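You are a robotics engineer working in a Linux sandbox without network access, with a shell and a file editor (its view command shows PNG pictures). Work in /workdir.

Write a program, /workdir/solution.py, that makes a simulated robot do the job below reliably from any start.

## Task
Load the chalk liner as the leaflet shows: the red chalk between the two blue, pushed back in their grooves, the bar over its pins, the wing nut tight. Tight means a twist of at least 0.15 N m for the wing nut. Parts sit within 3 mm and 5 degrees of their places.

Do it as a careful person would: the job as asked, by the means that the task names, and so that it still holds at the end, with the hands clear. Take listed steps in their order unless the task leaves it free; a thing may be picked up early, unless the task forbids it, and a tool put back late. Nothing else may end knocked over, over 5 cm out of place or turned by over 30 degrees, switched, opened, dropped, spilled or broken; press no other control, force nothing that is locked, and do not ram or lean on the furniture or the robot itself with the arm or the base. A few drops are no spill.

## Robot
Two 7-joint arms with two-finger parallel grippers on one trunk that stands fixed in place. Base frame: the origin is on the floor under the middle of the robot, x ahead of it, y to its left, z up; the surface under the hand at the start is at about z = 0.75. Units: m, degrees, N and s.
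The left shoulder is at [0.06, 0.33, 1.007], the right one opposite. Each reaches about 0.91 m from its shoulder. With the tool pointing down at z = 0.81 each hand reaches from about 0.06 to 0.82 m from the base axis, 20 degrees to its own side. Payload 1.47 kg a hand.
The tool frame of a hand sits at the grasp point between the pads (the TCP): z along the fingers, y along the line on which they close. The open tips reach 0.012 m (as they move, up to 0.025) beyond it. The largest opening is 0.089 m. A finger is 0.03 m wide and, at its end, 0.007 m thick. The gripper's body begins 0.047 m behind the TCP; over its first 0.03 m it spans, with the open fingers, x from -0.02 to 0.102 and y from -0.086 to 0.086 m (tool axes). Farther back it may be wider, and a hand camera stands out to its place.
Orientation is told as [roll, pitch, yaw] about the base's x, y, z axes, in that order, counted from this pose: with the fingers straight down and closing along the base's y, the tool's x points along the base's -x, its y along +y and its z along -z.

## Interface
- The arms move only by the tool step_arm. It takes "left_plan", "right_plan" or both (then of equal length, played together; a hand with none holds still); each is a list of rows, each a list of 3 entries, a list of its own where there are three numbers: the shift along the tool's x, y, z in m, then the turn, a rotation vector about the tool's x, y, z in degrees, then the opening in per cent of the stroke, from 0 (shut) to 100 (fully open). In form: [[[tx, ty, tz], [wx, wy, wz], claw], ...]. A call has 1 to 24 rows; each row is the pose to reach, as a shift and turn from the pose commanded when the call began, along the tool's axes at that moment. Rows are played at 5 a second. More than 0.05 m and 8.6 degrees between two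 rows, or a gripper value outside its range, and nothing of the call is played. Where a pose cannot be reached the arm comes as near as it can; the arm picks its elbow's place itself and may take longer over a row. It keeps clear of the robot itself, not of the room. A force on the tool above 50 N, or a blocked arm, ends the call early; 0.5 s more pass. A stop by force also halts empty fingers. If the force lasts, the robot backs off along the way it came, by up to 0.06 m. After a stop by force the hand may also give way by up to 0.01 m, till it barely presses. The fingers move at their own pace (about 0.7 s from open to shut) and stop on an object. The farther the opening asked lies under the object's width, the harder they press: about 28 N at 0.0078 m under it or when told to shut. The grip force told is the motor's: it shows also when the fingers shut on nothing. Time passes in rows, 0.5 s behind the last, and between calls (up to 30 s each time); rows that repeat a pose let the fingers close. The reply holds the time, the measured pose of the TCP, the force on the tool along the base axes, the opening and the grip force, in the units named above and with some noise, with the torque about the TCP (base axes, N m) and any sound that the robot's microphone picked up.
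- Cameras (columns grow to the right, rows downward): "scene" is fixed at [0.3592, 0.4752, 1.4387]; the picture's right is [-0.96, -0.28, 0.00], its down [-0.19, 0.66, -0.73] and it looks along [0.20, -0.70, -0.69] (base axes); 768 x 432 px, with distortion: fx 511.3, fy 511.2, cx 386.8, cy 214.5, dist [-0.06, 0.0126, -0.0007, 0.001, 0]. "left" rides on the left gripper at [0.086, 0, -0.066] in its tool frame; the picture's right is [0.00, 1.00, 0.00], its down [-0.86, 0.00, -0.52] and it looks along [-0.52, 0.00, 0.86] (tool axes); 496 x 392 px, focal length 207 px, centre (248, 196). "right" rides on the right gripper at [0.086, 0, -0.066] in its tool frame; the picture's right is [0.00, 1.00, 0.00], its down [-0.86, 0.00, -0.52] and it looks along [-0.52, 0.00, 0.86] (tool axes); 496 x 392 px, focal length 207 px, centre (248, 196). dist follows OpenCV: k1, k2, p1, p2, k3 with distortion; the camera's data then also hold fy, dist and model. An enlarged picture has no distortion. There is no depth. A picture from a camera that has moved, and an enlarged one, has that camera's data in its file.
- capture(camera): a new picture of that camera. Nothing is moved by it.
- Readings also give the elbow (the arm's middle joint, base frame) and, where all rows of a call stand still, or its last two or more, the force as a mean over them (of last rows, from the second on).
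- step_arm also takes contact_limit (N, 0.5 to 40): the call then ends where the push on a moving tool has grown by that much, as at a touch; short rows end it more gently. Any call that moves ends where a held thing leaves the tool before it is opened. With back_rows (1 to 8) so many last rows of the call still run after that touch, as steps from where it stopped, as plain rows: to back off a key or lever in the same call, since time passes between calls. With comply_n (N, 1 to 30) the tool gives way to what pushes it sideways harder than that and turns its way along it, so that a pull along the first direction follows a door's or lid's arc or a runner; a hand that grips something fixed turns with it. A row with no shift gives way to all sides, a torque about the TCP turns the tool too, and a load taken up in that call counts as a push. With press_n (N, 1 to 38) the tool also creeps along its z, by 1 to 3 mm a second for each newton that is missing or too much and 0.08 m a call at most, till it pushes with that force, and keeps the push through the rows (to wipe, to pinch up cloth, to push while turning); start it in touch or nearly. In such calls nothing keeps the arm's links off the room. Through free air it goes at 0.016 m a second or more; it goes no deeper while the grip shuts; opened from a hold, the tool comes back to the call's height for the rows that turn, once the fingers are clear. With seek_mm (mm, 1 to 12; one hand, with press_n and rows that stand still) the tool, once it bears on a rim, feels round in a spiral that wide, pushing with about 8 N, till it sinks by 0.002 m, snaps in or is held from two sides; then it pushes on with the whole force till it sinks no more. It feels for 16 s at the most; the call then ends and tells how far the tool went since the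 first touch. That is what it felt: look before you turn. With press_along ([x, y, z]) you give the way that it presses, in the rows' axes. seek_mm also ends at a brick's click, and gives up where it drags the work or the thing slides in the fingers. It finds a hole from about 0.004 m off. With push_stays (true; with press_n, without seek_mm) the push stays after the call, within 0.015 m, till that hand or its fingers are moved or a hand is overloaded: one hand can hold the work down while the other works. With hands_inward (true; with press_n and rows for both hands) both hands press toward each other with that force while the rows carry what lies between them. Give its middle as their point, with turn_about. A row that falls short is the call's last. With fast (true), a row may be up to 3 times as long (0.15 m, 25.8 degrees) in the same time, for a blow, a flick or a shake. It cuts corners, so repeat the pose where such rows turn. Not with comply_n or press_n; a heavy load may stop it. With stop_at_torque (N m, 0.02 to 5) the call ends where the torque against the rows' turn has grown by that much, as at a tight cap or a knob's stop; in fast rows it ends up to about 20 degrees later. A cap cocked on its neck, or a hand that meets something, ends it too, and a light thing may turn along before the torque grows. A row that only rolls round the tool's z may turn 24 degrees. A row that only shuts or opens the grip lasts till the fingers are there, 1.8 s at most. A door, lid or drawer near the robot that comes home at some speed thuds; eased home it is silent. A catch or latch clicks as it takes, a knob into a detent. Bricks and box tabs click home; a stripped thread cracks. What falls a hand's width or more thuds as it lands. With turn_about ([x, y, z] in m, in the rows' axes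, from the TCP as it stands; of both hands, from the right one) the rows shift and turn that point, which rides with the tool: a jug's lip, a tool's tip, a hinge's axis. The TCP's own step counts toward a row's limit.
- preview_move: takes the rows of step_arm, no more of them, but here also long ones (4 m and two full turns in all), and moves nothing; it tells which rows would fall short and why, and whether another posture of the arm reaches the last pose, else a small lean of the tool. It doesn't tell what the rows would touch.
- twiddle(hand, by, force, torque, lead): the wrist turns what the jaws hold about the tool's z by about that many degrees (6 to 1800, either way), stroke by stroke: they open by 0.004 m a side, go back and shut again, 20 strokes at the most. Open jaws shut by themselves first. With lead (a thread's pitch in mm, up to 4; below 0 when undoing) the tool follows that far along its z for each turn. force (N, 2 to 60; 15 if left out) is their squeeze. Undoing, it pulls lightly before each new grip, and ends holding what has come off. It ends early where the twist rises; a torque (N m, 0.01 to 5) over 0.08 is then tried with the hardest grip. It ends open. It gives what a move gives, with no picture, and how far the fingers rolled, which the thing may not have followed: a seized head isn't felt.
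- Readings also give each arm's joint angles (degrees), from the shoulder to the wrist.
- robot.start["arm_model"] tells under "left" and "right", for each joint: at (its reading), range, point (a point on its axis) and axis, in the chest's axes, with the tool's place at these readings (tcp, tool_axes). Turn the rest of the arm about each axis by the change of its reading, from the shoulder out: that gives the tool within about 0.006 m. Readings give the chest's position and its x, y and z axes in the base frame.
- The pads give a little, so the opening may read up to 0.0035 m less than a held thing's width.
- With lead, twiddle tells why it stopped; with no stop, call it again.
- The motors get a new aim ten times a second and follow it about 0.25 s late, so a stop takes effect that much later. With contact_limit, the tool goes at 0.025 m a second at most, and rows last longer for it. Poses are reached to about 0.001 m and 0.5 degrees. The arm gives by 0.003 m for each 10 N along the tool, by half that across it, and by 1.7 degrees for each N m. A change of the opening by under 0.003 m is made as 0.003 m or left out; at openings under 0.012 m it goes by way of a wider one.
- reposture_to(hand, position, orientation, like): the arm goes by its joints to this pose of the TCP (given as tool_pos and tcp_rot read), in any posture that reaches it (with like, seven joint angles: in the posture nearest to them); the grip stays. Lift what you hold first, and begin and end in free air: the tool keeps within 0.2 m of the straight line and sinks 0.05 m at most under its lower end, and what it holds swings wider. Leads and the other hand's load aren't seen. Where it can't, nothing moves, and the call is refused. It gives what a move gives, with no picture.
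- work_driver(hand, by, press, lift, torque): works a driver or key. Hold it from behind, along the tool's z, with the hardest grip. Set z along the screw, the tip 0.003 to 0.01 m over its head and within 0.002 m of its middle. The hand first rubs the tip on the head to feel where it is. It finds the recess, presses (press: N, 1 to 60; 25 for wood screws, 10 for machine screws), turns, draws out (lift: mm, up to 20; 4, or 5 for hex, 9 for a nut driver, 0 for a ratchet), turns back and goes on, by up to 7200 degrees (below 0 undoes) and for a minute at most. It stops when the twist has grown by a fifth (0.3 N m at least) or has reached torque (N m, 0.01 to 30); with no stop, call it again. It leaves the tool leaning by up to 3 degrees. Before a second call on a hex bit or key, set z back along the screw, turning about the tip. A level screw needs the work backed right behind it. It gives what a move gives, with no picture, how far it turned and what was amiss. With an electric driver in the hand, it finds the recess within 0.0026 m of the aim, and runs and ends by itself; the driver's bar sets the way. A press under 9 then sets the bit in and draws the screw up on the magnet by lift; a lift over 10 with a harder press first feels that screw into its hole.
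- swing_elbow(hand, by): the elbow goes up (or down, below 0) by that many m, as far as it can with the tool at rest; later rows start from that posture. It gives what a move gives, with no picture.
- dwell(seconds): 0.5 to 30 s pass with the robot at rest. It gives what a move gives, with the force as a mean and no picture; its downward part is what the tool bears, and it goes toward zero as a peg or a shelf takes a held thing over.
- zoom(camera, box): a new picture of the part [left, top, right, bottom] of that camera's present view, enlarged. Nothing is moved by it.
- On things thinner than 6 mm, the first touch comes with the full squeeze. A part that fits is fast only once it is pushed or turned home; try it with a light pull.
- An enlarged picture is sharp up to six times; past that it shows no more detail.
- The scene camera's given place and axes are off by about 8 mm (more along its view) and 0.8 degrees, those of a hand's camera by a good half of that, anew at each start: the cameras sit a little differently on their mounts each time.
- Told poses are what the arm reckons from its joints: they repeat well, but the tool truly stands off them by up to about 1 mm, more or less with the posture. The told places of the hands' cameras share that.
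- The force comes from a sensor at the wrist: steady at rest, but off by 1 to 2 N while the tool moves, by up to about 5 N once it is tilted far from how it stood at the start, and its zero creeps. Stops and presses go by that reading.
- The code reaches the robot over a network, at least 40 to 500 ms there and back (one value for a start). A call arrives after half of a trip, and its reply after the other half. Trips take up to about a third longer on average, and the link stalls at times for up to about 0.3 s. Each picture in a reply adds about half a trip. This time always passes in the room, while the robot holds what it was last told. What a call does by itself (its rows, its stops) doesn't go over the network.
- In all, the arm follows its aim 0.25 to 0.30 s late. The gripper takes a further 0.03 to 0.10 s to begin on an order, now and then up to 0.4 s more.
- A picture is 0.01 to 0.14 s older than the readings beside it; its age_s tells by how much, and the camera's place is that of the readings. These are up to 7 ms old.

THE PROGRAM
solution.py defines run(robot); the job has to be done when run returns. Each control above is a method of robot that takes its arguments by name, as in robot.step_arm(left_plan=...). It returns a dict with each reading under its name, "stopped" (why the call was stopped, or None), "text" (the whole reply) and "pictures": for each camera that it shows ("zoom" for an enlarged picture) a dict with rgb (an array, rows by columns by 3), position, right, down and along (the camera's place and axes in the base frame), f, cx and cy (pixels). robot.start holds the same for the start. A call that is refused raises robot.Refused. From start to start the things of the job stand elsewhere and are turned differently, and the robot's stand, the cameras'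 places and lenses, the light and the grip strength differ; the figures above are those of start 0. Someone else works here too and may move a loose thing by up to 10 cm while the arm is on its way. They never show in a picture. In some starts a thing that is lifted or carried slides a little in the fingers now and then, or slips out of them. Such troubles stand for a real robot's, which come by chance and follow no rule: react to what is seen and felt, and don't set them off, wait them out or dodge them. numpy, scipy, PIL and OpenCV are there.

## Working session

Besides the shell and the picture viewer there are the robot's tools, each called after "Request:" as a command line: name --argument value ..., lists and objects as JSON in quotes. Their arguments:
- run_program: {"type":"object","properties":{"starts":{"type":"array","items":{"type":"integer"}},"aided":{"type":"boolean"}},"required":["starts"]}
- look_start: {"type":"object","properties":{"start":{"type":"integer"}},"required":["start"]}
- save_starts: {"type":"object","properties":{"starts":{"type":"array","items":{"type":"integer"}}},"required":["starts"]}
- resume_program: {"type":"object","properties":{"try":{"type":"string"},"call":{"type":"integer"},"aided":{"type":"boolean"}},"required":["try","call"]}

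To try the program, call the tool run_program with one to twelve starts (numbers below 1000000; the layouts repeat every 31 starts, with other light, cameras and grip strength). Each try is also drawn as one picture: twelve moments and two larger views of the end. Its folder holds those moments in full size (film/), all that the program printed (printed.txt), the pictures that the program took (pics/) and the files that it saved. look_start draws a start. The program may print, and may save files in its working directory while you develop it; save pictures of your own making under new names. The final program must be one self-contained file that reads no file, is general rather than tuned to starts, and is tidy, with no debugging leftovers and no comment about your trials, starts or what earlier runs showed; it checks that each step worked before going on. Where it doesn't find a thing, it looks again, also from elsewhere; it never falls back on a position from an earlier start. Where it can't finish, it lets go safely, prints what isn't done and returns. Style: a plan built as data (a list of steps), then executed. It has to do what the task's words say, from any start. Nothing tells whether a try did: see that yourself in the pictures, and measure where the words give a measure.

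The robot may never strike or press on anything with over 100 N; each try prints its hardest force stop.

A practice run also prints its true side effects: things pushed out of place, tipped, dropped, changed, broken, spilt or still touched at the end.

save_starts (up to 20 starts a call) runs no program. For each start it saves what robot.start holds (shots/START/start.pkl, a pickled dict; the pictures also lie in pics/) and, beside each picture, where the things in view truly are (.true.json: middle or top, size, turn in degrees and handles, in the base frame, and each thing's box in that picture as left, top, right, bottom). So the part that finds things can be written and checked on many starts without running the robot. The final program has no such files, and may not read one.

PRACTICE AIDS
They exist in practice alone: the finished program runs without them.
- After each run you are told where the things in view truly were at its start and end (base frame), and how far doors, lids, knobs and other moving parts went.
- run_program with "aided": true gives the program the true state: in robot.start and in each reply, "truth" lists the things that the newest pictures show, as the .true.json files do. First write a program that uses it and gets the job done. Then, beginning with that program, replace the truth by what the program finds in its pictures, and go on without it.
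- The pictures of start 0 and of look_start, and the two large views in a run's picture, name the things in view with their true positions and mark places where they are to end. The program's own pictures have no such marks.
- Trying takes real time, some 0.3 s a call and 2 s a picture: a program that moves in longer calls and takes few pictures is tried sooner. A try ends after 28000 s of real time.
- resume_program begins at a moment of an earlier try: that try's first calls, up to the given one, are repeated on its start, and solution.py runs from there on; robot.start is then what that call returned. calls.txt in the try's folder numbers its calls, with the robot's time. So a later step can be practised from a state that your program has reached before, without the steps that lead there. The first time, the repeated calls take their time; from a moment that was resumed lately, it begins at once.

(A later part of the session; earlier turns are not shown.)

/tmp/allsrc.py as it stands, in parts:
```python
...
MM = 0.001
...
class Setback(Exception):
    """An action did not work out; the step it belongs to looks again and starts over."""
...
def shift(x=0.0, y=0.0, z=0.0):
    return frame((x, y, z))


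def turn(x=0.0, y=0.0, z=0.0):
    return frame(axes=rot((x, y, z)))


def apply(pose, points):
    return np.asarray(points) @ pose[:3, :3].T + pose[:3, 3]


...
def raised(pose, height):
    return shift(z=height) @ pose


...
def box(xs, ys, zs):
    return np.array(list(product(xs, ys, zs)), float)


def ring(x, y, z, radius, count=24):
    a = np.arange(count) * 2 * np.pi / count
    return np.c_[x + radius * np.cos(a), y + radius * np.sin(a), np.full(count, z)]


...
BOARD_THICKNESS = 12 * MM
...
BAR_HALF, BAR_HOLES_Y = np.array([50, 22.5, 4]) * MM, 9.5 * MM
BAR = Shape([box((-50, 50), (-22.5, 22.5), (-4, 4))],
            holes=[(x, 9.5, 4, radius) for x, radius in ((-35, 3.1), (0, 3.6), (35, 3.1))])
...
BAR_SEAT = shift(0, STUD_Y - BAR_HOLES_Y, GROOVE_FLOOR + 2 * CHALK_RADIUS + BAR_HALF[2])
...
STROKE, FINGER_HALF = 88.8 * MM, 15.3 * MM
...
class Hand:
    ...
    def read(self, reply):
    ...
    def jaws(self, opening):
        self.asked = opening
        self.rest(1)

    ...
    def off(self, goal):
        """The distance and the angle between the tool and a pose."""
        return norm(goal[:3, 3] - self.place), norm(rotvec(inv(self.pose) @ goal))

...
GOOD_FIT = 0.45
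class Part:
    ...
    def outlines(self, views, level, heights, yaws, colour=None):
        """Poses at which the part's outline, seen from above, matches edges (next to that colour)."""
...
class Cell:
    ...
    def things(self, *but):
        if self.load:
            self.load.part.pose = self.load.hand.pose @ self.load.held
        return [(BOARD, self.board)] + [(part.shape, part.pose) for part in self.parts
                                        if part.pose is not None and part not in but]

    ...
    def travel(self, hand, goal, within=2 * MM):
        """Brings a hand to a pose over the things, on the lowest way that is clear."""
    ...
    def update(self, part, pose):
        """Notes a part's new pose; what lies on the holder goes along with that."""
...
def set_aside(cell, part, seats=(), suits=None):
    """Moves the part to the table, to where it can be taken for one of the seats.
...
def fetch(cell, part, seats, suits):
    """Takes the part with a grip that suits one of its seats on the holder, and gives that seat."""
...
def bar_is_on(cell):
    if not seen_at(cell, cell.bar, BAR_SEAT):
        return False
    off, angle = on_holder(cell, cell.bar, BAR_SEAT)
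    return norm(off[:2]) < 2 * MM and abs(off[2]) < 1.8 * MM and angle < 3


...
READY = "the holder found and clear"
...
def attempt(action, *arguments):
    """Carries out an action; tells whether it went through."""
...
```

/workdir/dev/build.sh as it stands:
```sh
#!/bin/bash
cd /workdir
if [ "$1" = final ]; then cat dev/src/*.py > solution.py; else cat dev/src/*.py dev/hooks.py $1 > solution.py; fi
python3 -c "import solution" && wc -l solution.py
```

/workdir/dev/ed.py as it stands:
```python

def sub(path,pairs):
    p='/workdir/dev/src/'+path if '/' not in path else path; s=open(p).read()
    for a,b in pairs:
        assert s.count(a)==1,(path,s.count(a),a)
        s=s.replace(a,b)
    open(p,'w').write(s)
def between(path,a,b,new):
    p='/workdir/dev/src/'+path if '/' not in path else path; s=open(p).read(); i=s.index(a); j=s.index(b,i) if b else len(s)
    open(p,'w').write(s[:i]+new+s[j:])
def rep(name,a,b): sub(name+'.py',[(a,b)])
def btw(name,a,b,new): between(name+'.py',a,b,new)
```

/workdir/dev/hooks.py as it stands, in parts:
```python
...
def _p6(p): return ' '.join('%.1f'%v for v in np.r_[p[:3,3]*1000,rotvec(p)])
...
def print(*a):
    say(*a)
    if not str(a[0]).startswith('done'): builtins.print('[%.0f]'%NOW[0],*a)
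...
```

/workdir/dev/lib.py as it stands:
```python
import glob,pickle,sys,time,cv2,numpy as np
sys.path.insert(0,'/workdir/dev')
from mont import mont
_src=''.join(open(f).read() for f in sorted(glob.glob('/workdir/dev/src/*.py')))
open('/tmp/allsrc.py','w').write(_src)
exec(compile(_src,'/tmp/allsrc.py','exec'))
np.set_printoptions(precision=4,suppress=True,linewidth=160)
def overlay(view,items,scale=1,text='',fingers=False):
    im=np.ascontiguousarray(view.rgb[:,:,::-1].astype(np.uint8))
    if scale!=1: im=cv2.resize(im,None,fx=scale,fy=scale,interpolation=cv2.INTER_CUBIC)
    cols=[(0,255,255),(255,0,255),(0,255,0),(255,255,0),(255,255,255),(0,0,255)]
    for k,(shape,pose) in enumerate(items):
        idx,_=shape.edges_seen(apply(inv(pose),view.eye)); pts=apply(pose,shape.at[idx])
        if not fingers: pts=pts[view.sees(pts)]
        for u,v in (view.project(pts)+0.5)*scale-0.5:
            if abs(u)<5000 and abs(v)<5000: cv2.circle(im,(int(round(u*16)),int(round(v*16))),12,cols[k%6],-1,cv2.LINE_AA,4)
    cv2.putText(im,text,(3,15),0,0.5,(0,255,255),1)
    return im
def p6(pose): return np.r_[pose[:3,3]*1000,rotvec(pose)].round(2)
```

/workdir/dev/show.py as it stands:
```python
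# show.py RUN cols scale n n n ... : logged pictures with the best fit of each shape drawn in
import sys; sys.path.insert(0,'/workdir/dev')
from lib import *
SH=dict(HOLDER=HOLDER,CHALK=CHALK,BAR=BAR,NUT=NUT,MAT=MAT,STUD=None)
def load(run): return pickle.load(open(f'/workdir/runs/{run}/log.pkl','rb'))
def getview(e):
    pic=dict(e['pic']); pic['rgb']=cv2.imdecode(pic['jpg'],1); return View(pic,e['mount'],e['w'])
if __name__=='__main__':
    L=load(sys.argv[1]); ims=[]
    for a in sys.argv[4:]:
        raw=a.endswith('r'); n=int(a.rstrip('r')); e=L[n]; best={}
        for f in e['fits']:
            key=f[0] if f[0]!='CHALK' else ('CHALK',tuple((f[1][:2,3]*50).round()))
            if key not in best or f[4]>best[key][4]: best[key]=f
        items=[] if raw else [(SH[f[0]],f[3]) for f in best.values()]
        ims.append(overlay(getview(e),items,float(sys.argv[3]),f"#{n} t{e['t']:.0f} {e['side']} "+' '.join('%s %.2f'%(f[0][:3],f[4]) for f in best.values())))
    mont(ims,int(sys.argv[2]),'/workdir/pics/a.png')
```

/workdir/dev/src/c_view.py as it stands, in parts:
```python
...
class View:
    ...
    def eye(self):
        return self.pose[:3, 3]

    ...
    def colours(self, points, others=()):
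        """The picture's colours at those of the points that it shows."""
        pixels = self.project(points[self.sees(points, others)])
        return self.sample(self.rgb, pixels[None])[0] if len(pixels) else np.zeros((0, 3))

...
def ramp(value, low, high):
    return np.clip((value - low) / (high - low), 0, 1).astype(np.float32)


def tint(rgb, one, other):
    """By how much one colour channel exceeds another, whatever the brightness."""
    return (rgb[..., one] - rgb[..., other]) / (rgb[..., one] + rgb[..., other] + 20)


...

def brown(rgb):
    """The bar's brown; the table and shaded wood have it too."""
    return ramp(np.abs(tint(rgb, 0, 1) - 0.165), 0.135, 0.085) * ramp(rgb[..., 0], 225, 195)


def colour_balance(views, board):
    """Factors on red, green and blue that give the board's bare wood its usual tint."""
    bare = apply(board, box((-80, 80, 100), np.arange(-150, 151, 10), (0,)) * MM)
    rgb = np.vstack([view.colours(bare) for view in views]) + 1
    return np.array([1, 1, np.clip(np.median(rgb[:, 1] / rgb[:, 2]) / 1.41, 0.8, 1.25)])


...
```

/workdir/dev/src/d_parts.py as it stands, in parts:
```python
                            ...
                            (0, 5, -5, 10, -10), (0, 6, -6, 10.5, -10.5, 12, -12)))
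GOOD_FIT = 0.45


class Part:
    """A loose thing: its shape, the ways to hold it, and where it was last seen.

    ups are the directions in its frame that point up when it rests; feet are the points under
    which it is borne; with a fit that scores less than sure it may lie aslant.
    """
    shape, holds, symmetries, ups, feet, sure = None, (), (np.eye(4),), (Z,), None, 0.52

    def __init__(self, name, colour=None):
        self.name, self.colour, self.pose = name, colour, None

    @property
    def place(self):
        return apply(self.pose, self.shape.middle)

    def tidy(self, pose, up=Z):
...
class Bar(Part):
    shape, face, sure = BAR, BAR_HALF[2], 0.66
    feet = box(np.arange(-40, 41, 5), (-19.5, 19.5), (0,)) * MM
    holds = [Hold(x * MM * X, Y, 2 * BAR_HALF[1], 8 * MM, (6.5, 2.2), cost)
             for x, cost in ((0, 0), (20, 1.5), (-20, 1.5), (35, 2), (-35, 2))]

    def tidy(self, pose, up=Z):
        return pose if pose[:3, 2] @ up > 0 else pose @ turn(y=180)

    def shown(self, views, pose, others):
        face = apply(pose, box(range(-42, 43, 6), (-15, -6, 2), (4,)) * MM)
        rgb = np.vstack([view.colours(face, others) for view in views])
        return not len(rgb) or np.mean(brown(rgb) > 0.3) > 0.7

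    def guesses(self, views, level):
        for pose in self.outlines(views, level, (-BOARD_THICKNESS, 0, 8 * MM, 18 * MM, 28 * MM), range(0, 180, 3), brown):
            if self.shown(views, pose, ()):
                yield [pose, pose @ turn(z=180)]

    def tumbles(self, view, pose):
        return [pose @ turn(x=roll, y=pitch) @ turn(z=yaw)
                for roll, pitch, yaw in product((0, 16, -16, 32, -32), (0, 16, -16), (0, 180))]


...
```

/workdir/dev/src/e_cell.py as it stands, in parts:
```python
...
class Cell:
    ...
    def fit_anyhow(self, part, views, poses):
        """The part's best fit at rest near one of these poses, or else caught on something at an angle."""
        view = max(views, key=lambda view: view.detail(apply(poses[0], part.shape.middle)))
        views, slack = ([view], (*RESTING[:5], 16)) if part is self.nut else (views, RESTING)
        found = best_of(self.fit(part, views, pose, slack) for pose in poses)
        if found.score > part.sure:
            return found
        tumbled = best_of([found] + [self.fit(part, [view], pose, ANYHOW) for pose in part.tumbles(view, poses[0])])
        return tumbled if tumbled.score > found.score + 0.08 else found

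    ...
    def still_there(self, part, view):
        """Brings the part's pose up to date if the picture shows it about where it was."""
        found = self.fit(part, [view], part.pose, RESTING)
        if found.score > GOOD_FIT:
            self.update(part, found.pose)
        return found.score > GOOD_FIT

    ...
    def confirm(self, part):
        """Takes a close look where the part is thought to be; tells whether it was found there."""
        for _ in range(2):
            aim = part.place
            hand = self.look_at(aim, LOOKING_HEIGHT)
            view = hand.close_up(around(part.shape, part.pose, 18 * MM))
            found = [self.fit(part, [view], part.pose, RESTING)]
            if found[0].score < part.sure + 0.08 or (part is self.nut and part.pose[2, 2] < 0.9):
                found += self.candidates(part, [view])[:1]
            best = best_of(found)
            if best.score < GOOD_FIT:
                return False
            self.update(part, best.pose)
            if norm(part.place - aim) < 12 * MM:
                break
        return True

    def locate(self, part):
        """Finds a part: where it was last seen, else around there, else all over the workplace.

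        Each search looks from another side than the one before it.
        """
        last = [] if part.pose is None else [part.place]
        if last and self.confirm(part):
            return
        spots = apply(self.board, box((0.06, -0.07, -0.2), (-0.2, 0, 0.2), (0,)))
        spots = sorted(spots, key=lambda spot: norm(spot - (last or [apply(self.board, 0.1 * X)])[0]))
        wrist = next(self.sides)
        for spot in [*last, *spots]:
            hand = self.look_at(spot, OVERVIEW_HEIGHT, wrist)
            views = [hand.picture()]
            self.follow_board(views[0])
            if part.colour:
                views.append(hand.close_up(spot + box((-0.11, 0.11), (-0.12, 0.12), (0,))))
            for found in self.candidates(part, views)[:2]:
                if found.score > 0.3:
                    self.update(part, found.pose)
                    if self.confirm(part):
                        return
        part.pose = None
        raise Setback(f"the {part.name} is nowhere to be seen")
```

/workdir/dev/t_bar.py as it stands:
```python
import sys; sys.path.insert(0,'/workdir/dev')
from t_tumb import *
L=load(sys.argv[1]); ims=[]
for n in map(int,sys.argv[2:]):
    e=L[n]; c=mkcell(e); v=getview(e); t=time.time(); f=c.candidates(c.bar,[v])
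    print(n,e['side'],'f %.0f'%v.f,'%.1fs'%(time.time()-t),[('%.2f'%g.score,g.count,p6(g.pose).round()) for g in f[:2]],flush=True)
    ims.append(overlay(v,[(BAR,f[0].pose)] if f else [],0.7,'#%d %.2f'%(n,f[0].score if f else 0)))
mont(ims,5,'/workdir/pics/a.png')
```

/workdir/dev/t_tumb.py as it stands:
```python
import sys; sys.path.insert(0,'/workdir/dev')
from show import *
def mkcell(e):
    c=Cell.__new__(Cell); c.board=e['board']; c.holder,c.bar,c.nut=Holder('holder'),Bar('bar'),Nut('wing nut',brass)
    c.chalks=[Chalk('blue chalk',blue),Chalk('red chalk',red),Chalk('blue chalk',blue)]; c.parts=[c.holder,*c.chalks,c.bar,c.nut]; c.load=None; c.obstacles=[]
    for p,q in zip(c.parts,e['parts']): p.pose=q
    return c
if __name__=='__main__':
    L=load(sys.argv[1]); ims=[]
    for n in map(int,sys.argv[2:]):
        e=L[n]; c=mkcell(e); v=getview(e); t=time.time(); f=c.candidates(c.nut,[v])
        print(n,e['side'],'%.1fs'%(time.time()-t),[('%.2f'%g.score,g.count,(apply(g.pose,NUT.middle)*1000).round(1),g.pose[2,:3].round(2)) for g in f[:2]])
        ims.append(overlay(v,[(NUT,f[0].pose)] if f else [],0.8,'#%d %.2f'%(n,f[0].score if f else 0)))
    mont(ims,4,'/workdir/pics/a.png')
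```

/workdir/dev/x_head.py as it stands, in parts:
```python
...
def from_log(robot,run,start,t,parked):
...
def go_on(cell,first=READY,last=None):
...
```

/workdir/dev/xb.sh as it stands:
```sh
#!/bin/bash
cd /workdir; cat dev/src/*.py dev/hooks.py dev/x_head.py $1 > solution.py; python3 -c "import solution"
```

View /workdir/pics/a.png

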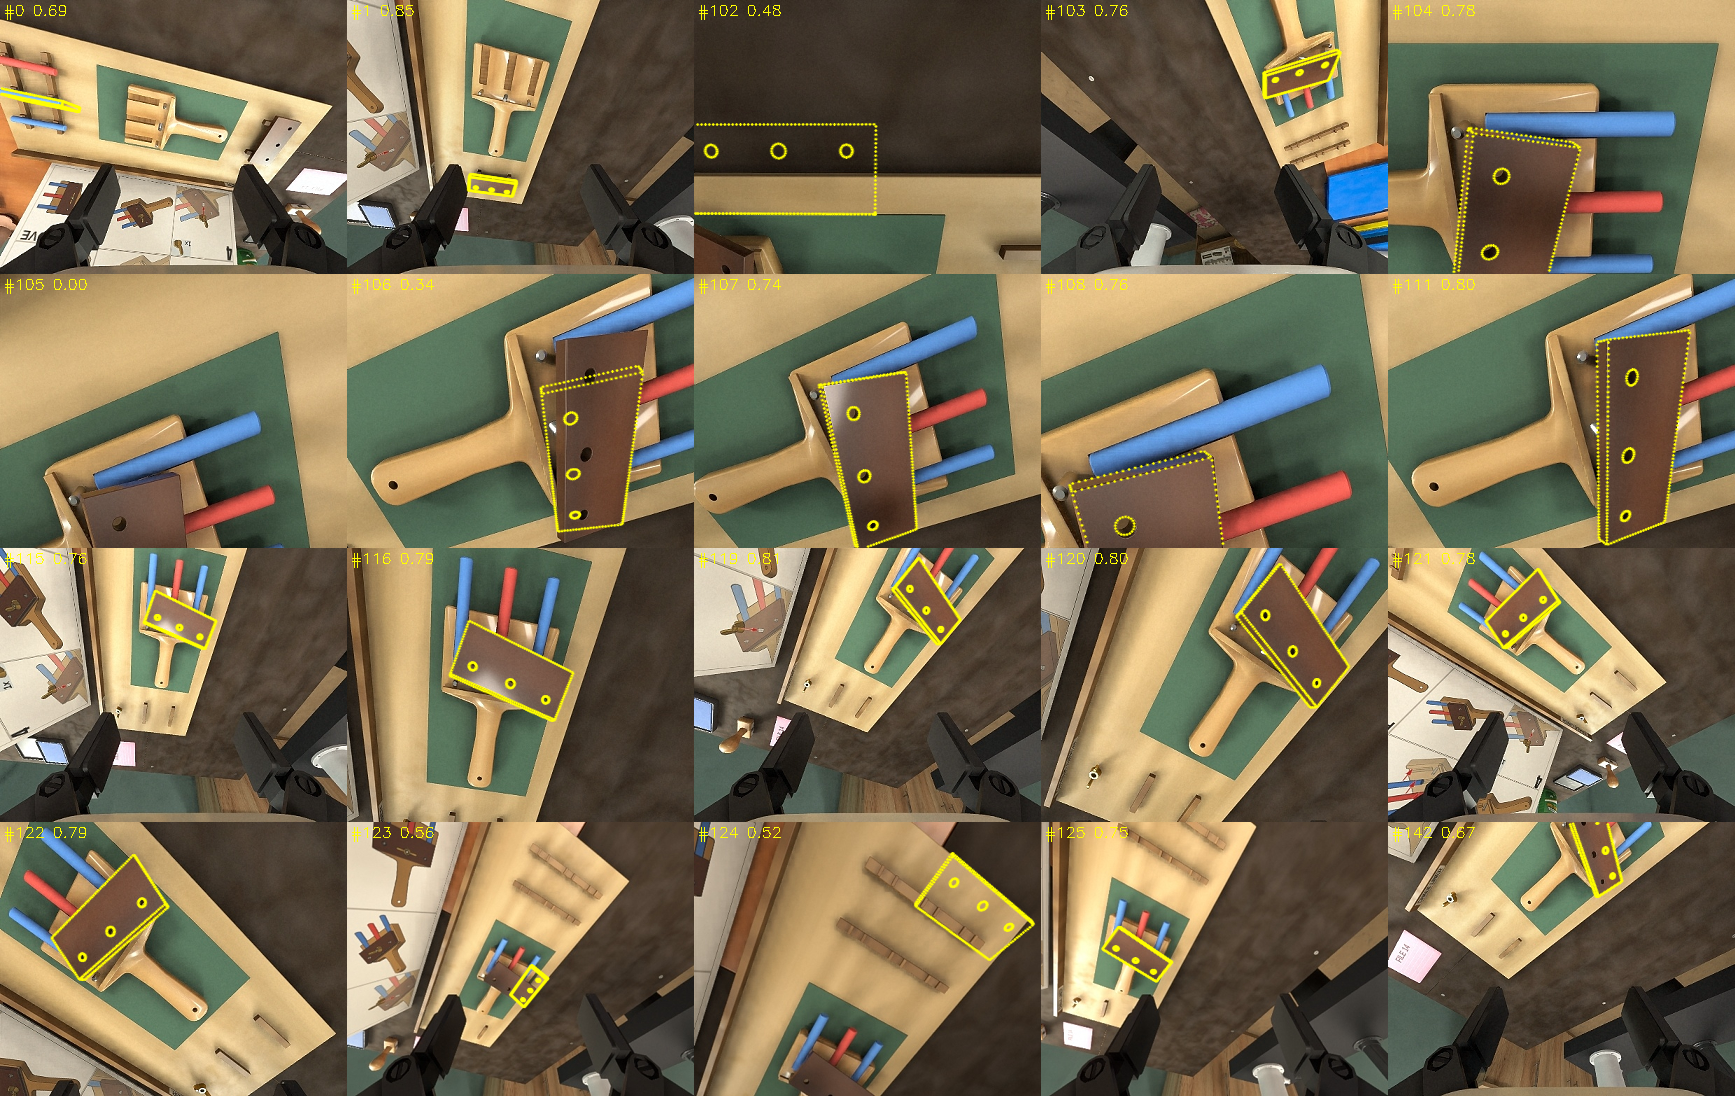

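```bash
cd /workdir; cat > /tmp/e.py <<'E'
import sys; sys.path.insert(0,'/workdir/dev')
from ed import *
btw('c_view','def brown(rgb):','def colour_balance(','''def brown(rgb):
    """The bar's brown, which is redder than the wood's; the table has it too."""
    redness = tint(rgb, 0, 1)
    return ramp(np.abs(redness - 0.165), 0.135, 0.085) * ramp(redness - tint(rgb, 1, 2), -0.05, -0.015)


''')
rep('d_parts','''        return not len(rgb) or np.mean(brown(rgb) > 0.3) > 0.7''','''        return len(rgb) > 5 and np.mean(brown(rgb) > 0.3) > 0.75''')
rep('d_parts','''GOOD_FIT = 0.45
''','''GOOD_FIT = 0.45     # the share of a shape's edges that a picture has to bear out
''')
rep('d_parts','''    which it is borne; with a fit that scores less than sure it may lie aslant.
    """
    shape, holds, symmetries, ups, feet, sure = None, (), (np.eye(4),), (Z,), None, 0.52
''','''    which it is borne.  A fit has to score good; unless it scores sure, the part may lie aslant.
    """
    shape, holds, symmetries, ups, feet = None, (), (np.eye(4),), (Z,), None
    good, sure = GOOD_FIT, 0.52
''')
rep('d_parts','shape, face, sure = BAR, BAR_HALF[2], 0.66','shape, face, good, sure = BAR, BAR_HALF[2], 0.55, 0.66')
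rep('d_parts','''        for pose in self.outlines(views, level, (-BOARD_THICKNESS, 0, 8 * MM, 18 * MM, 28 * MM), range(0, 180, 3), brown):
''','''        for pose in self.outlines(views, level, np.array([-12, 0, 8, 18, 28]) * MM, range(0, 180, 3), brown):
''')
rep('e_cell','''        if found.score > GOOD_FIT:
            self.update(part, found.pose)
        return found.score > GOOD_FIT''','''        if found.score > part.good:
            self.update(part, found.pose)
        return found.score > part.good''')
rep('e_cell','if best.score < GOOD_FIT:','if best.score < part.good:')
rep('e_cell','if found.score > 0.3:','if found.score > part.good - 0.15:')
rep('e_cell','tumbled.score > found.score + 0.08 else','tumbled.score > max(found.score + 0.08, part.sure - 0.05) else')
E
python3 /tmp/e.py; dev/build.sh
python3 - <<'E'
s=open('/workdir/dev/t_bar.py').read()
s=s.replace("ims=[]\n","ims=[]\nbal={e['side']:colour_balance([getview(dict(x,mount=[y for y in L if y['side']==e['side']][-1]['mount'])) for x in L[k:k+4]],L[8]['board']) for k,e in ((0,L[0]),(4,L[4]))}; print(bal)\n").replace("v=getview(e);","v=getview(e); v.rgb*=bal[e['side']];")
open('/workdir/dev/t_bar.py','w').write(s)
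E
python3 dev/t_bar.py 055_start44 0 1 2 3 102 103 104 106 107 111 115 116 119 121 123 124 125 126 127 142
```

```text
2126 solution.py
{'left': array([1.    , 1.    , 1.0002]), 'right': array([1.    , 1.    , 1.0274])}
0 left f 207 19.1s [('0.47', 253, array([ 557., -103.,  758.,   -2.,   -8.,  -90.])), ('0.46', 252, array([556., -28., 786.,   3.,  -4., -90.]))]
1 left f 207 3.7s [('0.85', 262, array([670., 213., 776.,  -1.,  -0.,  -0.]))]
2 left f 207 2.7s [('0.85', 286, array([676., 220., 774.,   0.,   0.,   0.]))]
3 left f 207 8.7s [('0.32', 245, array([564.,  11., 767., -13.,   0., -89.])), ('0.26', 228, array([563.,   1., 754.,   0.,   0.,  90.]))]
102 left f 417 11.1s [('0.42', 47, array([ 633.,  -25.,  787.,    0.,   -0., -123.])), ('0.30', 204, array([549.,  99., 799.,   2.,   0., -90.]))]
103 left f 207 11.3s [('0.76', 285, array([661.,  -6., 792.,  24.,  -4., -12.])), ('0.46', 285, array([656.,  -9., 799.,   0.,  -0., 167.]))]
104 left f 526 7.4s [('0.78', 186, array([660.,  -3., 796.,  24.,  -2., -13.])), ('0.39', 151, array([661.,  -6., 803.,   0.,   0.,  -8.]))]
106 left f 395 13.5s [('0.43', 247, array([655.,  -5., 783.,   7.,  -1., -13.])), ('0.32', 260, array([658., -12., 787.,   0.,   1., 167.]))]
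107 left f 365 4.5s [('0.74', 282, array([660.,  -4., 795.,  24.,  -2., -13.]))]
111 left f 397 10.8s [('0.69', 259, array([658.,  -5., 793.,  23.,  -1., -14.])), ('0.32', 260, array([658., -12., 787.,   0.,   1., 167.]))]
115 left f 207 6.4s [('0.76', 262, array([660.,  -4., 795.,  23.,  -3., -13.]))]
116 left f 354 5.8s [('0.79', 262, array([660.,  -4., 795.,  25.,  -3., -13.]))]
119 left f 207 10.1s [('0.81', 288, array([659.,  -4., 794.,  23.,  -2., -13.])), ('0.44', 285, array([658.,  -9., 799.,   0.,  -0., 167.]))]
121 left f 207 7.6s [('0.78', 288, array([660.,  -4., 794.,  24.,  -3., -13.])), ('0.49', 234, array([658.,  -6., 803.,  -0.,  -0., -14.]))]
123 right f 207 5.6s [('0.66', 281, array([659.,  -2., 795.,  20.,   6.,  -8.]))]
124 right f 340 2.0s []
125 right f 207 2.9s [('0.75', 262, array([660.,  -1., 796.,  20.,  -1., -12.]))]
126 right f 346 2.3s [('0.78', 190, array([660.,  -1., 795.,  22.,  -2., -12.]))]
127 right f 207 9.0s [('0.23', 288, array([342., 166., 754.,   0.,   0., -90.])), ('0.23', 288, array([342., 175., 754.,   0.,  -0.,  90.]))]
142 left f 207 9.2s [('0.70', 188, array([656.,  -6., 783.,  -6., -26., 165.])), ('0.47', 200, array([650.,  -7., 803.,  -0.,  -0., 167.]))]
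```

View /workdir/pics/a.png

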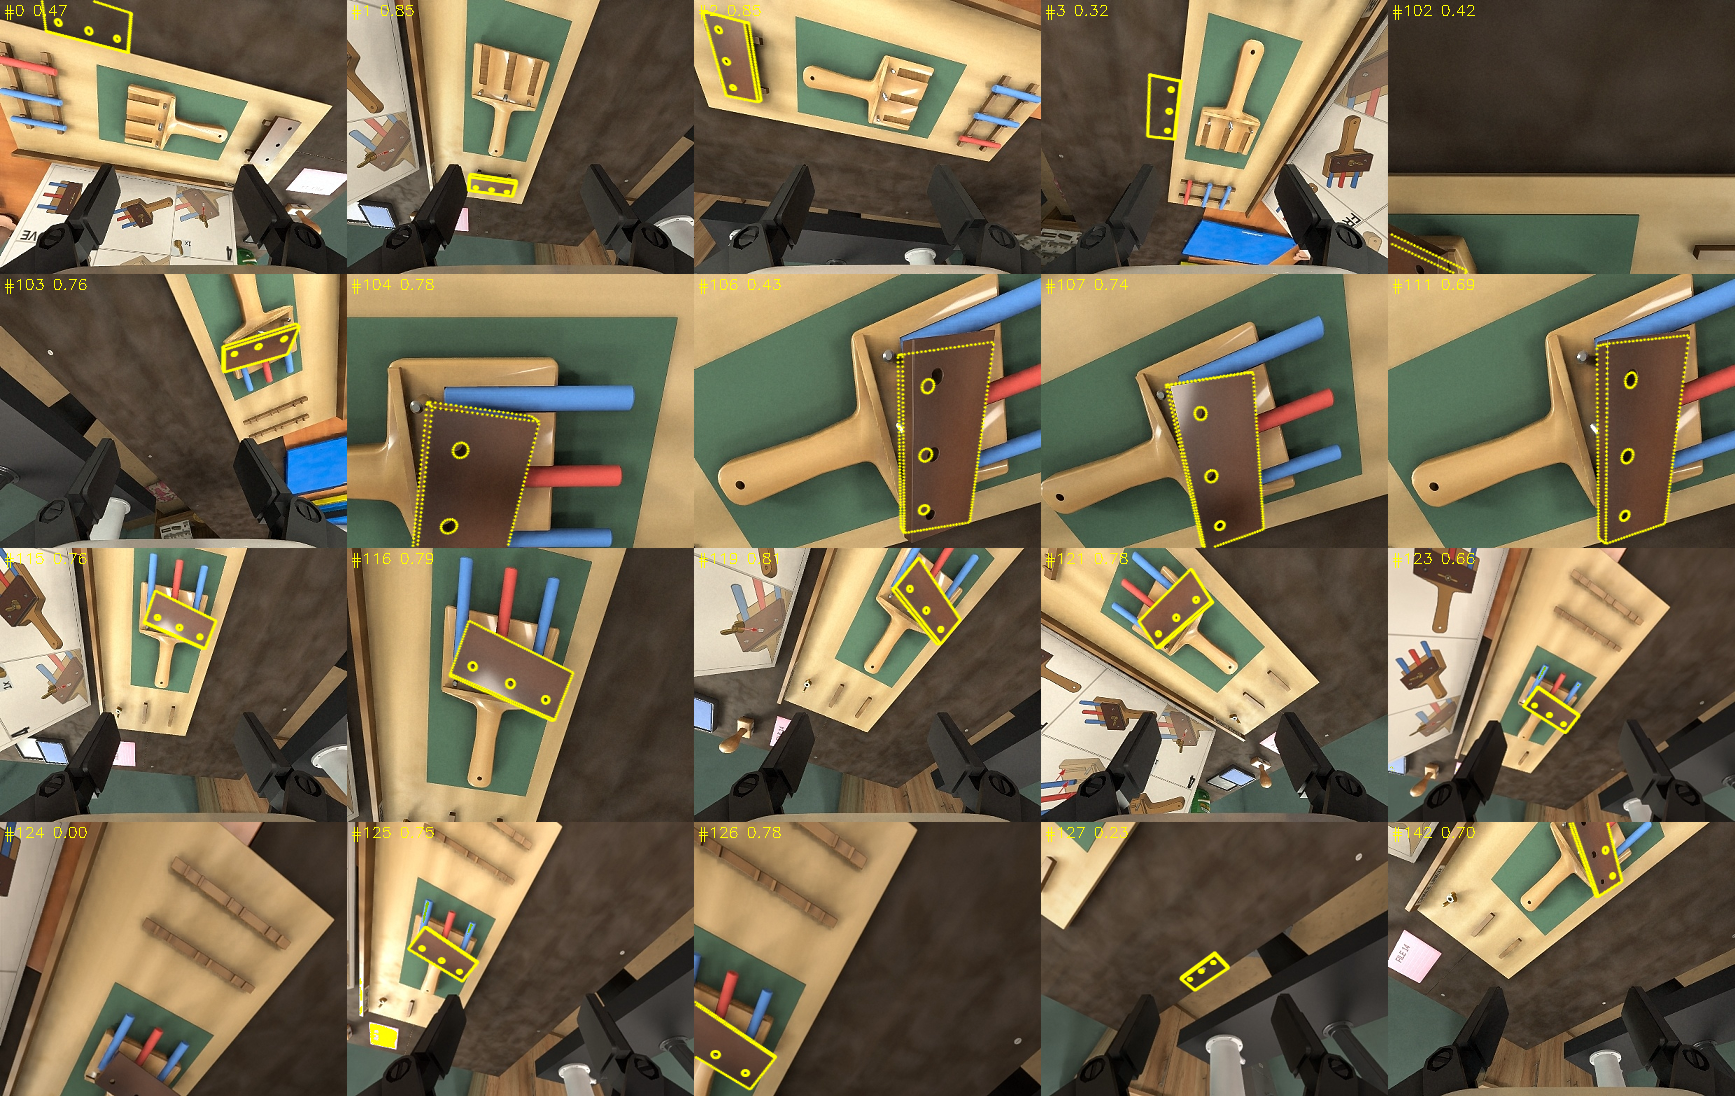

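```bash
cd /workdir; cat > /tmp/e.py <<'E'
import sys; sys.path.insert(0,'/workdir/dev')
from ed import *
btw('c_view','def brown(rgb):','def colour_balance(','''def brown(rgb):
    """The bar's brown, redder than the wood's, or the white of its glare; the table has it too."""
    redness = tint(rgb, 0, 1)
    return ramp(np.abs(redness - 0.135), 0.165, 0.135) * ramp(redness - tint(rgb, 1, 2), -0.055, -0.02)


''')
E
python3 /tmp/e.py; dev/build.sh
cat > /tmp/d2.py <<'E'
import sys,glob; sys.path.insert(0,'/workdir/dev')
from t_tumb import *
face=box(range(-42, 43, 6), (-15, -6, 2), (4,)) * MM
for r in sorted(glob.glob('/workdir/runs/0[45][0-9]_start*/log.pkl')):
    run=r.split('/')[-2]
    if run<'049': continue
    L=load(run); out=[]
    try: bal={e['side']:colour_balance([getview(dict(x,mount=[y for y in L if y['side']==e['side']][-1]['mount'])) for x in L[k:k+4]],L[8]['board']) for k,e in ((0,L[0]),(4,L[4]))}
    except Exception: continue
    for n,e in enumerate(L):
        fs=[f for f in e['fits'] if f[0]=='BAR' and len(e['fits'])<60]
        if not fs or e['pic']['f']<300: continue
        f=max(fs,key=lambda f:f[4])
        if f[4]<0.58: continue
        c=mkcell(e); v=getview(e); v.rgb*=bal.get(e['side'],1); rgb=v.colours(apply(f[3],face),c.things(c.bar))
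        out.append((n,len(rgb),np.mean(brown(rgb)>0.3) if len(rgb) else 0,np.percentile(tint(rgb,0,1)-tint(rgb,1,2),25) if len(rgb) else 0))
    if out: o=np.array(out); print(run[4:],len(o),'n min %d'%o[:,1].min(),'share min %.2f'%o[:,2].min(),'d25 min %.3f'%o[:,3].min(),end=' | ',flush=True)
E
python3 /tmp/d2.py; echo; grep -n "== seat_bar" runs/055_start46/trace.txt runs/055_start43/trace.txt; grep " 2[0-9][0-9]\.[0-9] s" runs/055_start46/calls.txt | awk '$2>225 && $2<262' | tr '\n' ';'
```

```text
2126 solution.py
start23 8 n min 44 share min 0.98 d25 min -0.003 | start24 12 n min 43 share min 1.00 d25 min 0.027 | start25 10 n min 43 share min 1.00 d25 min 0.015 | start26 12 n min 43 share min 0.98 d25 min 0.007 | start29 8 n min 45 share min 1.00 d25 min 0.007 | start30 8 n min 44 share min 1.00 d25 min -0.001 | start50 11 n min 43 share min 0.98 d25 min 0.034 | start31 10 n min 45 share min 1.00 d25 min 0.013 | start32 8 n min 45 share min 1.00 d25 min -0.008 | start33 23 n min 43 share min 0.98 d25 min 0.009 | start34 8 n min 45 share min 1.00 d25 min 0.014 | start35 8 n min 44 share min 0.98 d25 min 0.039 | start37 8 n min 44 share min 1.00 d25 min 0.006 | start38 10 n min 45 share min 1.00 d25 min -0.011 | start39 12 n min 44 share min 0.98 d25 min 0.027 | start40 9 n min 43 share min 0.96 d25 min 0.001 | start36 31 n min 42 share min 1.00 d25 min 0.014 | start36 24 n min 37 share min 0.78 d25 min -0.024 | start41 13 n min 45 share min 1.00 d25 min 0.003 | start42 14 n min 44 share min 0.98 d25 min 0.006 | start43 8 n min 44 share min 0.98 d25 min 0.018 | start44 33 n min 23 share min 0.16 d25 min -0.224 | start45 15 n min 44 share min 0.98 d25 min -0.011 | start46 8 n min 44 share min 1.00 d25 min 0.014 | start47 17 n min 44 share min 0.98 d25 min -0.004 | start48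 14 n min 45 share min 1.00 d25 min 0.025 | start49 8 n min 43 share min 0.98 d25 min -0.011 | start51 12 n min 42 share min 0.93 d25 min 0.037 | start52 19 n min 44 share min 0.98 d25 min -0.004 | start53 8 n min 43 share min 1.00 d25 min 0.020 | 
runs/055_start46/trace.txt:79:[ 243.6] == seat_bar ()
runs/055_start43/trace.txt:77:[ 232.1] == seat_bar ()
130 226.9 s step_arm;131 229.8 s step_arm;132 230.8 s step_arm;133 231.1 s zoom;134 231.6 s zoom;135 233.1 s step_arm;136 233.3 s zoom;137 233.7 s zoom;138 235.7 s step_arm;139 235.9 s zoom;140 236.3 s zoom;141 238.1 s step_arm;142 239.2 s step_arm;143 240.8 s step_arm;144 242.3 s step_arm;145 243.6 s step_arm;146 243.8 s zoom;147 245.3 s step_arm;148 246.5 s step_arm;149 249.6 s step_arm;150 252.2 s step_arm;151 252.4 s zoom;152 255.5 s step_arm;153 256.4 s step_arm;154 256.6 s zoom;155 258.8 s step_arm;156 259.7 s step_arm;157 261.5 s step_arm;158 261.7 s zoom;
```

```bash
cd /workdir; cat > dev/x13.py <<'E'
SEED=1
def _run(robot):
    cell=from_log(robot,'055_start46',15,243.7,['left'])
    cell.right.asked=STROKE; rnd=np.random.default_rng(SEED)
    for h in cell.hands: h.balance=np.ones(3)
    for k in range(9):
        def drop():
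            fetch(cell, cell.bar, [raised(BAR_SEAT, 4 * MM)], lambda grip: grip.cost < 1.5)
            hand=cell.load.hand; off=rnd.uniform((-40,-25,-25),(40,30,25))
            goal=cell.holder.pose@shift(off[0]*MM,off[1]*MM)@raised(BAR_SEAT,28*MM)@turn(z=off[2])
            cell.travel(hand, goal@inv(cell.load.held)); print('DROP',k,off.round())
            hand.jaws(STROKE); raise Setback('dropped')
        attempt(drop); t=NOW[0]; attempt(make_safe,cell)
        if cell.bar.pose is not None: print('  bar at',_p6(inv(cell.holder.pose)@cell.bar.pose))
        go_on(cell,READY,"a blue chalk back in the near groove")
        if cell.bar.pose is not None and bar_is_on(cell): print('  seated by luck'); set_aside(cell,cell.bar)
        print('  recovered in %.0f'%(NOW[0]-t), _p6(inv(cell.holder.pose)@cell.bar.pose) if cell.bar.pose is not None else None)
E
dev/xb.sh dev/x13.py
```

```text
(no output)
```

Request:
resume_program --try "055_start46" --call 145 --aided true

```text
start 46: the program ran to its end; ended at 1087 s after 266 calls; force stops 0; side effects: none; picture: runs/056_start46/film.png
truly, at the start (base frame, m): blue chalk middle [0.676, -0.185, 0.775], turned -90.0 degrees; red chalk middle [0.631, -0.185, 0.775], turned -90.0 degrees; blue chalk middle [0.721, -0.185, 0.775], turned -90.0 degrees; clamp bar middle [0.67, 0.22, 0.774], turned 180.0 degrees; wing nut middle [0.765, 0.22, 0.771], turned -90.0 degrees; cleaning drawer middle [0.463, -0.7, 0.637], slid to 0.0 (shut 0.0, open 0.27)
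truly, at the end (base frame, m): blue chalk middle [0.64, -0.036, 0.778], turned 90.0 degrees; red chalk middle [0.675, -0.036, 0.778], turned 90.0 degrees; blue chalk middle [0.71, -0.037, 0.778], turned 90.0 degrees; clamp bar middle [0.678, 0.034, 0.794], turned 170.0 degrees; wing nut middle [0.765, 0.22, 0.771], turned -90.0 degrees; liner holder middle [0.676, 0.043, 0.781], turned 180.0 degrees; liner parts board middle [0.695, 0.02, 0.764], turned -90.0 degrees; liner leaflet middle [0.924, 0.032, 0.883], turned -88.0 degrees; stationery drawer middle [0.464, 0.1, 0.637], slid to 0.0 (shut 0.0, open 0.27)
truly, parts that move: cleaning drawer slides from 0 (shut) to 270 (open) mm: 0 at the start, 0 to 0 on the way, 0 at the end; stationery drawer slides from 0 (shut) to 270 (open) mm: 0 at the start, 0 to 0 on the way, 0 at the end; white-clipped folder cover turns from 0 (shut) to 182 (open) degrees: -0 at the start, -0 to -0 on the way, -0 at the end; manila folder cover turns from 0 (shut) to 182 (open) degrees: -0 at the start, -0 to -0 on the way, -0 at the end; navy folder cover turns from 0 (shut) to 182 (open) degrees: -0 at the start, -0 to -0 on the way, -0 at the end; cleaner spray trigger turns from 0 (shut) to 20 (open) degrees: -0 at the start, -0 to -0 on the way, -0 at the end
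[272] DROP 0 [  1.  27. -18.]
[273]   setback: dropped
[290]   bar at 63.3 374.8 6.9 43.0 2.7 -81.5
[306]   recovered in 33 68.4 375.2 7.1 43.0 2.6 -82.1
[353]   setback: the bar is no longer where it was
[355]   bar at 103.7 380.7 -11.6 2.6 -3.0 -86.6
[366]   recovered in 13 104.7 379.8 -12.4 2.6 -3.2 -86.8
[504]   setback: the bar is no longer where it was
[506]   bar at 71.6 380.8 -9.1 0.4 -0.3 -86.9
[519]   recovered in 14 72.2 381.2 -9.2 0.4 -0.4 -86.9
[560]   setback: the bar is no longer where it was
[562]   bar at 99.9 400.6 13.3 -0.4 -1.2 93.0
[572]   recovered in 13 98.0 400.9 13.8 -0.2 -1.2 93.2
[605]   setback: the bar is no longer where it was
[607]   bar at 100.1 381.7 -8.7 -0.5 0.7 -86.9
[616]   recovered in 11 101.8 380.9 -9.0 -0.5 0.5 -87.0
[749]   setback: the bar is no longer where it was
[752]   bar at 71.0 404.0 -7.2 -2.1 2.0 -86.9
[761]   recovered in 12 71.4 404.7 -6.8 -2.0 2.0 -86.9
[797]   setback: the bar is no longer where it was
[799]   bar at 100.4 406.7 -7.3 -0.5 -0.4 93.0
[811]   recovered in 14 98.2 407.1 -8.1 -0.6 -0.2 93.2
[976]   setback: the bar is no longer where it was
[978]   bar at 95.5 379.6 -12.8 1.1 0.1 -87.1
[988]   recovered in 12 97.2 378.4 -12.9 1.2 -0.0 -87.3
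[1074]   setback: the bar is no longer where it was
[1075]   bar at 58.8 402.2 -9.1 0.1 0.1 -88.0
[1086]   recovered in 13 59.1 403.0 -7.9 0.2 0.3 -88.0
```

```bash
cd /workdir; grep -n "confirm\|DROP" runs/056_start46/trace.txt | head -8 | cut -c1-160; python3 dev/show.py 056_start46 4 0.8 4 5 6 7 8 9 10 11
```

```text
2:[ 251.9]   confirm bar #0 True best 0.73 669.7 219.4 773.8 -0.5 0.1 0.6
7:[ 271.7] DROP 0 [  1.  27. -18.]
10:[ 290.4]   confirm bar #5 True best 0.70 740.8 400.7 769.6 42.9 2.4 -81.8
13:[ 298.9]   confirm holder #6 True best 0.53 674.9 24.6 763.5 -0.2 -0.0 0.1
35:[ 325.9]   confirm bar #11 True best 0.67 776.1 406.4 751.0 2.6 -3.2 -86.4
43:[ 358.5]   confirm holder #13 True best 0.53 674.7 25.7 763.2 0.0 -0.1 0.4
65:[ 370.0]   confirm bar #17 True best 0.63 775.0 407.0 750.8 4.9 5.0 93.5
70:[ 428.3]   confirm bar #20 True best 0.63 772.0 407.5 751.4 4.4 4.4 93.3
```

View /workdir/pics/a.png

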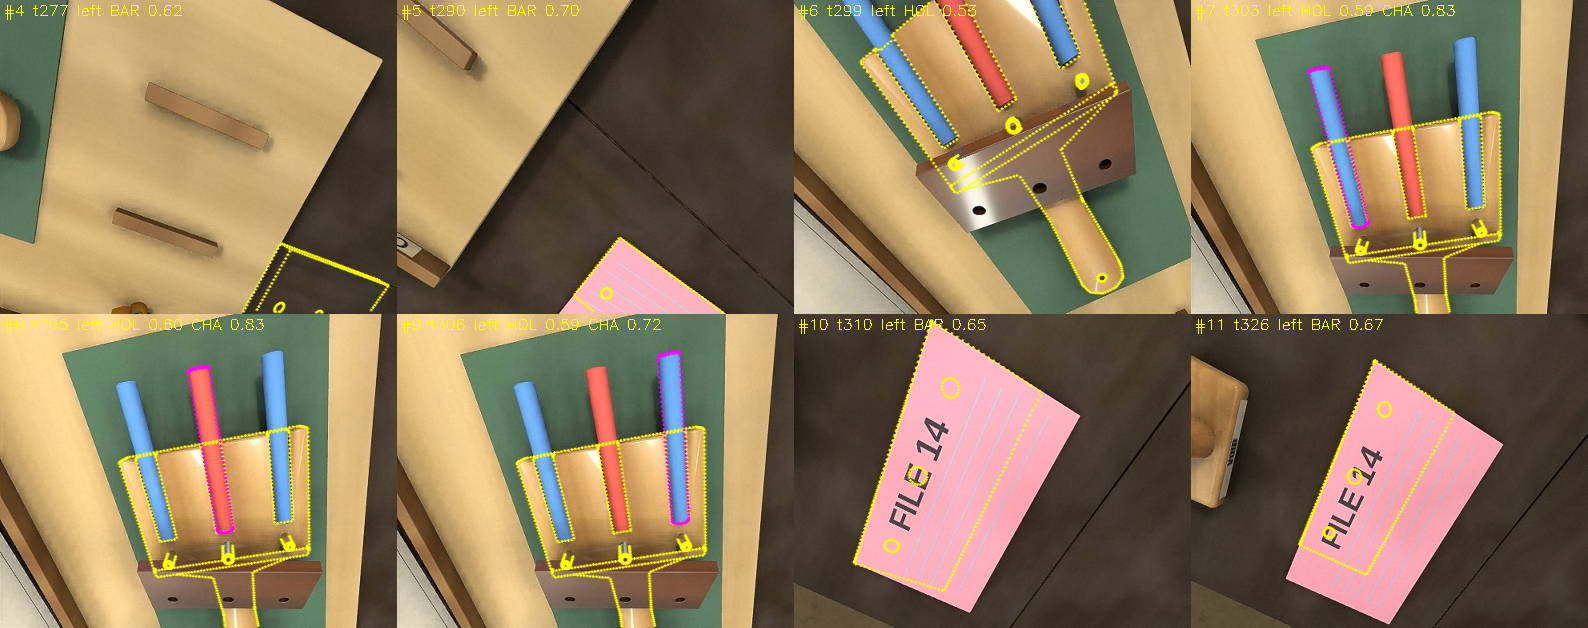

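```bash
cd /workdir; cat > /tmp/d2.py <<'E'
import sys,glob; sys.path.insert(0,'/workdir/dev')
from t_tumb import *
face=box(range(-42, 43, 6), (-15, -6, 2), (4,)) * MM
def holes(v,pose,others):
    out=[]
    for x in (-35,0,35):
        inner=np.vstack([ring(x,9.5,4,r,8) for r in (0.7,2.2)])*MM; outer=ring(x,9.5,4,5.5,16)*MM
        a,b=(v.colours(apply(pose,p),others).sum(axis=1)+30 for p in (inner,outer))
        if len(a)>12 and len(b)>8: out.append(np.percentile(np.abs(np.log(a/np.median(b))),75))
    return out
allr=[]
for r in sorted(glob.glob('/workdir/runs/0[45][0-9]_start*/log.pkl')):
    run=r.split('/')[-2]
    if run<'049': continue
    L=load(run); out=[]
    for n,e in enumerate(L):
        fs=[f for f in e['fits'] if f[0]=='BAR']
        if not fs: continue
        f=max(fs,key=lambda f:f[4])
        if f[4]<0.58: continue
        c=mkcell(e); v=getview(e); h=holes(v,f[3],c.things(c.bar)); rgb=v.colours(apply(f[3],face),c.things(c.bar))
        allr.append((run,n,round(f[4],2),round(v.f),np.round(h,2),round(float(np.percentile(tint(rgb,1,2),25)),3) if len(rgb) else 0,len(rgb)))
good=[a for a in allr if a[0][:3]!='056']
print(len(good))
for a in sorted(good,key=lambda a:min(a[4],default=0))[:14]: print(a)
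print('gb',sorted(a[5] for a in good)[:8])
for a in [a for a in allr if a[0][:3]=='056'][:22]: print(a)
E
python3 /tmp/d2.py
```

```text
389
('049_start23', 39, 0.82, 345, array([], dtype=float64), 0.095, 45)
('049_start23', 98, 0.83, 365, array([], dtype=float64), 0.102, 44)
('049_start24', 47, 0.74, 378, array([], dtype=float64), 0.135, 45)
('049_start24', 108, 0.82, 348, array([], dtype=float64), 0.133, 43)
('049_start25', 41, 0.8, 420, array([], dtype=float64), 0.08, 45)
('049_start25', 65, 0.79, 339, array([], dtype=float64), 0.092, 45)
('049_start25', 69, 0.88, 359, array([], dtype=float64), 0.083, 45)
('049_start25', 124, 0.84, 359, array([], dtype=float64), 0.075, 43)
('049_start26', 39, 0.74, 342, array([], dtype=float64), 0.111, 45)
('049_start26', 51, 0.81, 362, array([], dtype=float64), 0.133, 45)
('049_start26', 55, 0.8, 362, array([], dtype=float64), 0.132, 45)
('049_start26', 72, 0.81, 378, array([], dtype=float64), 0.125, 44)
('049_start26', 76, 0.8, 363, array([], dtype=float64), 0.111, 45)
('049_start26', 123, 0.81, 365, array([], dtype=float64), 0.111, 43)
gb [0.032, 0.034, 0.043, 0.044, 0.044, 0.045, 0.046, 0.049]
('056_start46', 0, 0.73, 551, array([1.57, 0.78, 1.45], dtype=float32), 0.12, 45)
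('056_start46', 1, 0.8, 515, array([1.48, 0.84, 1.38], dtype=float32), 0.129, 45)
('056_start46', 2, 0.82, 455, array([1.24, 1.01, 1.59], dtype=float32), 0.114, 45)
('056_start46', 3, 0.86, 471, array([0.73, 0.55, 1.62], dtype=float32), 0.106, 45)
('056_start46', 4, 0.62, 407, array([0.04], dtype=float32), 0.082, 43)
('056_start46', 5, 0.7, 463, array([0.01], dtype=float32), -0.036, 24)
('056_start46', 10, 0.65, 420, array([0.  , 0.96, 0.01], dtype=float32), -0.041, 45)
('056_start46', 11, 0.67, 415, array([0.5 , 0.61, 0.  ], dtype=float32), -0.04, 45)
('056_start46', 17, 0.63, 531, array([0.01, 0.01, 0.02], dtype=float32), -0.039, 45)
('056_start46', 18, 0.77, 600, array([0.04], dtype=float32), -0.043, 36)
('056_start46', 19, 0.67, 548, array([0.01, 0.04, 0.01], dtype=float32), -0.042, 45)
('056_start46', 20, 0.63, 533, array([0.01, 0.01, 0.01], dtype=float32), -0.037, 45)
('056_start46', 21, 0.78, 603, array([0.02], dtype=float32), -0.042, 35)
('056_start46', 22, 0.6, 548, array([0.01, 0.01, 0.01], dtype=float32), -0.045, 45)
('056_start46', 23, 0.64, 540, array([0.01, 0.01, 0.01], dtype=float32), -0.039, 45)
('056_start46', 29, 0.63, 399, array([0.01, 0.  , 0.01], dtype=float32), -0.04, 45)
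('056_start46', 30, 0.65, 415, array([1.  , 0.01, 0.  ], dtype=float32), -0.04, 45)
('056_start46', 36, 0.66, 460, array([0.1 , 0.21, 0.  ], dtype=float32), -0.042, 45)
('056_start46', 37, 0.69, 454, array([0.17, 0.17, 0.  ], dtype=float32), -0.041, 45)
('056_start46', 38, 0.64, 645, array([0.04, 0.44], dtype=float32), -0.04, 31)
('056_start46', 43, 0.63, 548, array([0.  , 0.  , 0.02], dtype=float32), -0.039, 45)
('056_start46', 44, 0.76, 596, array([0.03], dtype=float32), -0.042, 36)
```

```bash
cd /workdir; sed -i 's/min(a\[4\],default=0))\[:14\]/min(a[4],default=9))[:12]/; s/^for a in \[a for a in allr if a\[0\]\[:3\]==.056.*$//' /tmp/d2.py; python3 /tmp/d2.py
```

```text
389
('055_start44', 67, 0.69, 548, array([0.02, 0.02], dtype=float32), 0.099, 24)
('049_start24', 41, 0.79, 427, array([1.86, 0.11, 1.75], dtype=float32), 0.137, 45)
('055_start44', 68, 0.76, 471, array([1.73, 0.21, 0.11], dtype=float32), 0.1, 45)
('055_start44', 74, 0.7, 537, array([1.99, 0.27, 0.11], dtype=float32), 0.106, 45)
('055_start47', 75, 0.68, 500, array([2.14, 0.11, 2.01], dtype=float32), 0.118, 45)
('050_start32', 51, 0.82, 480, array([0.81, 0.12, 1.75], dtype=float32), 0.107, 45)
('055_start51', 42, 0.73, 563, array([2.04, 0.12, 1.88], dtype=float32), 0.115, 45)
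('050_start39', 67, 0.87, 466, array([0.9 , 0.13, 1.76], dtype=float32), 0.108, 45)
('049_start23', 33, 0.73, 507, array([1.86, 0.14, 1.87], dtype=float32), 0.1, 45)
('050_start38', 47, 0.82, 438, array([0.79, 0.15, 1.69], dtype=float32), 0.071, 45)
('055_start45', 47, 0.8, 494, array([0.77, 0.15, 1.54], dtype=float32), 0.062, 45)
('050_start32', 47, 0.77, 479, array([0.93, 0.16, 1.73], dtype=float32), 0.1, 45)
gb [0.032, 0.034, 0.043, 0.044, 0.044, 0.045, 0.046, 0.049]
```

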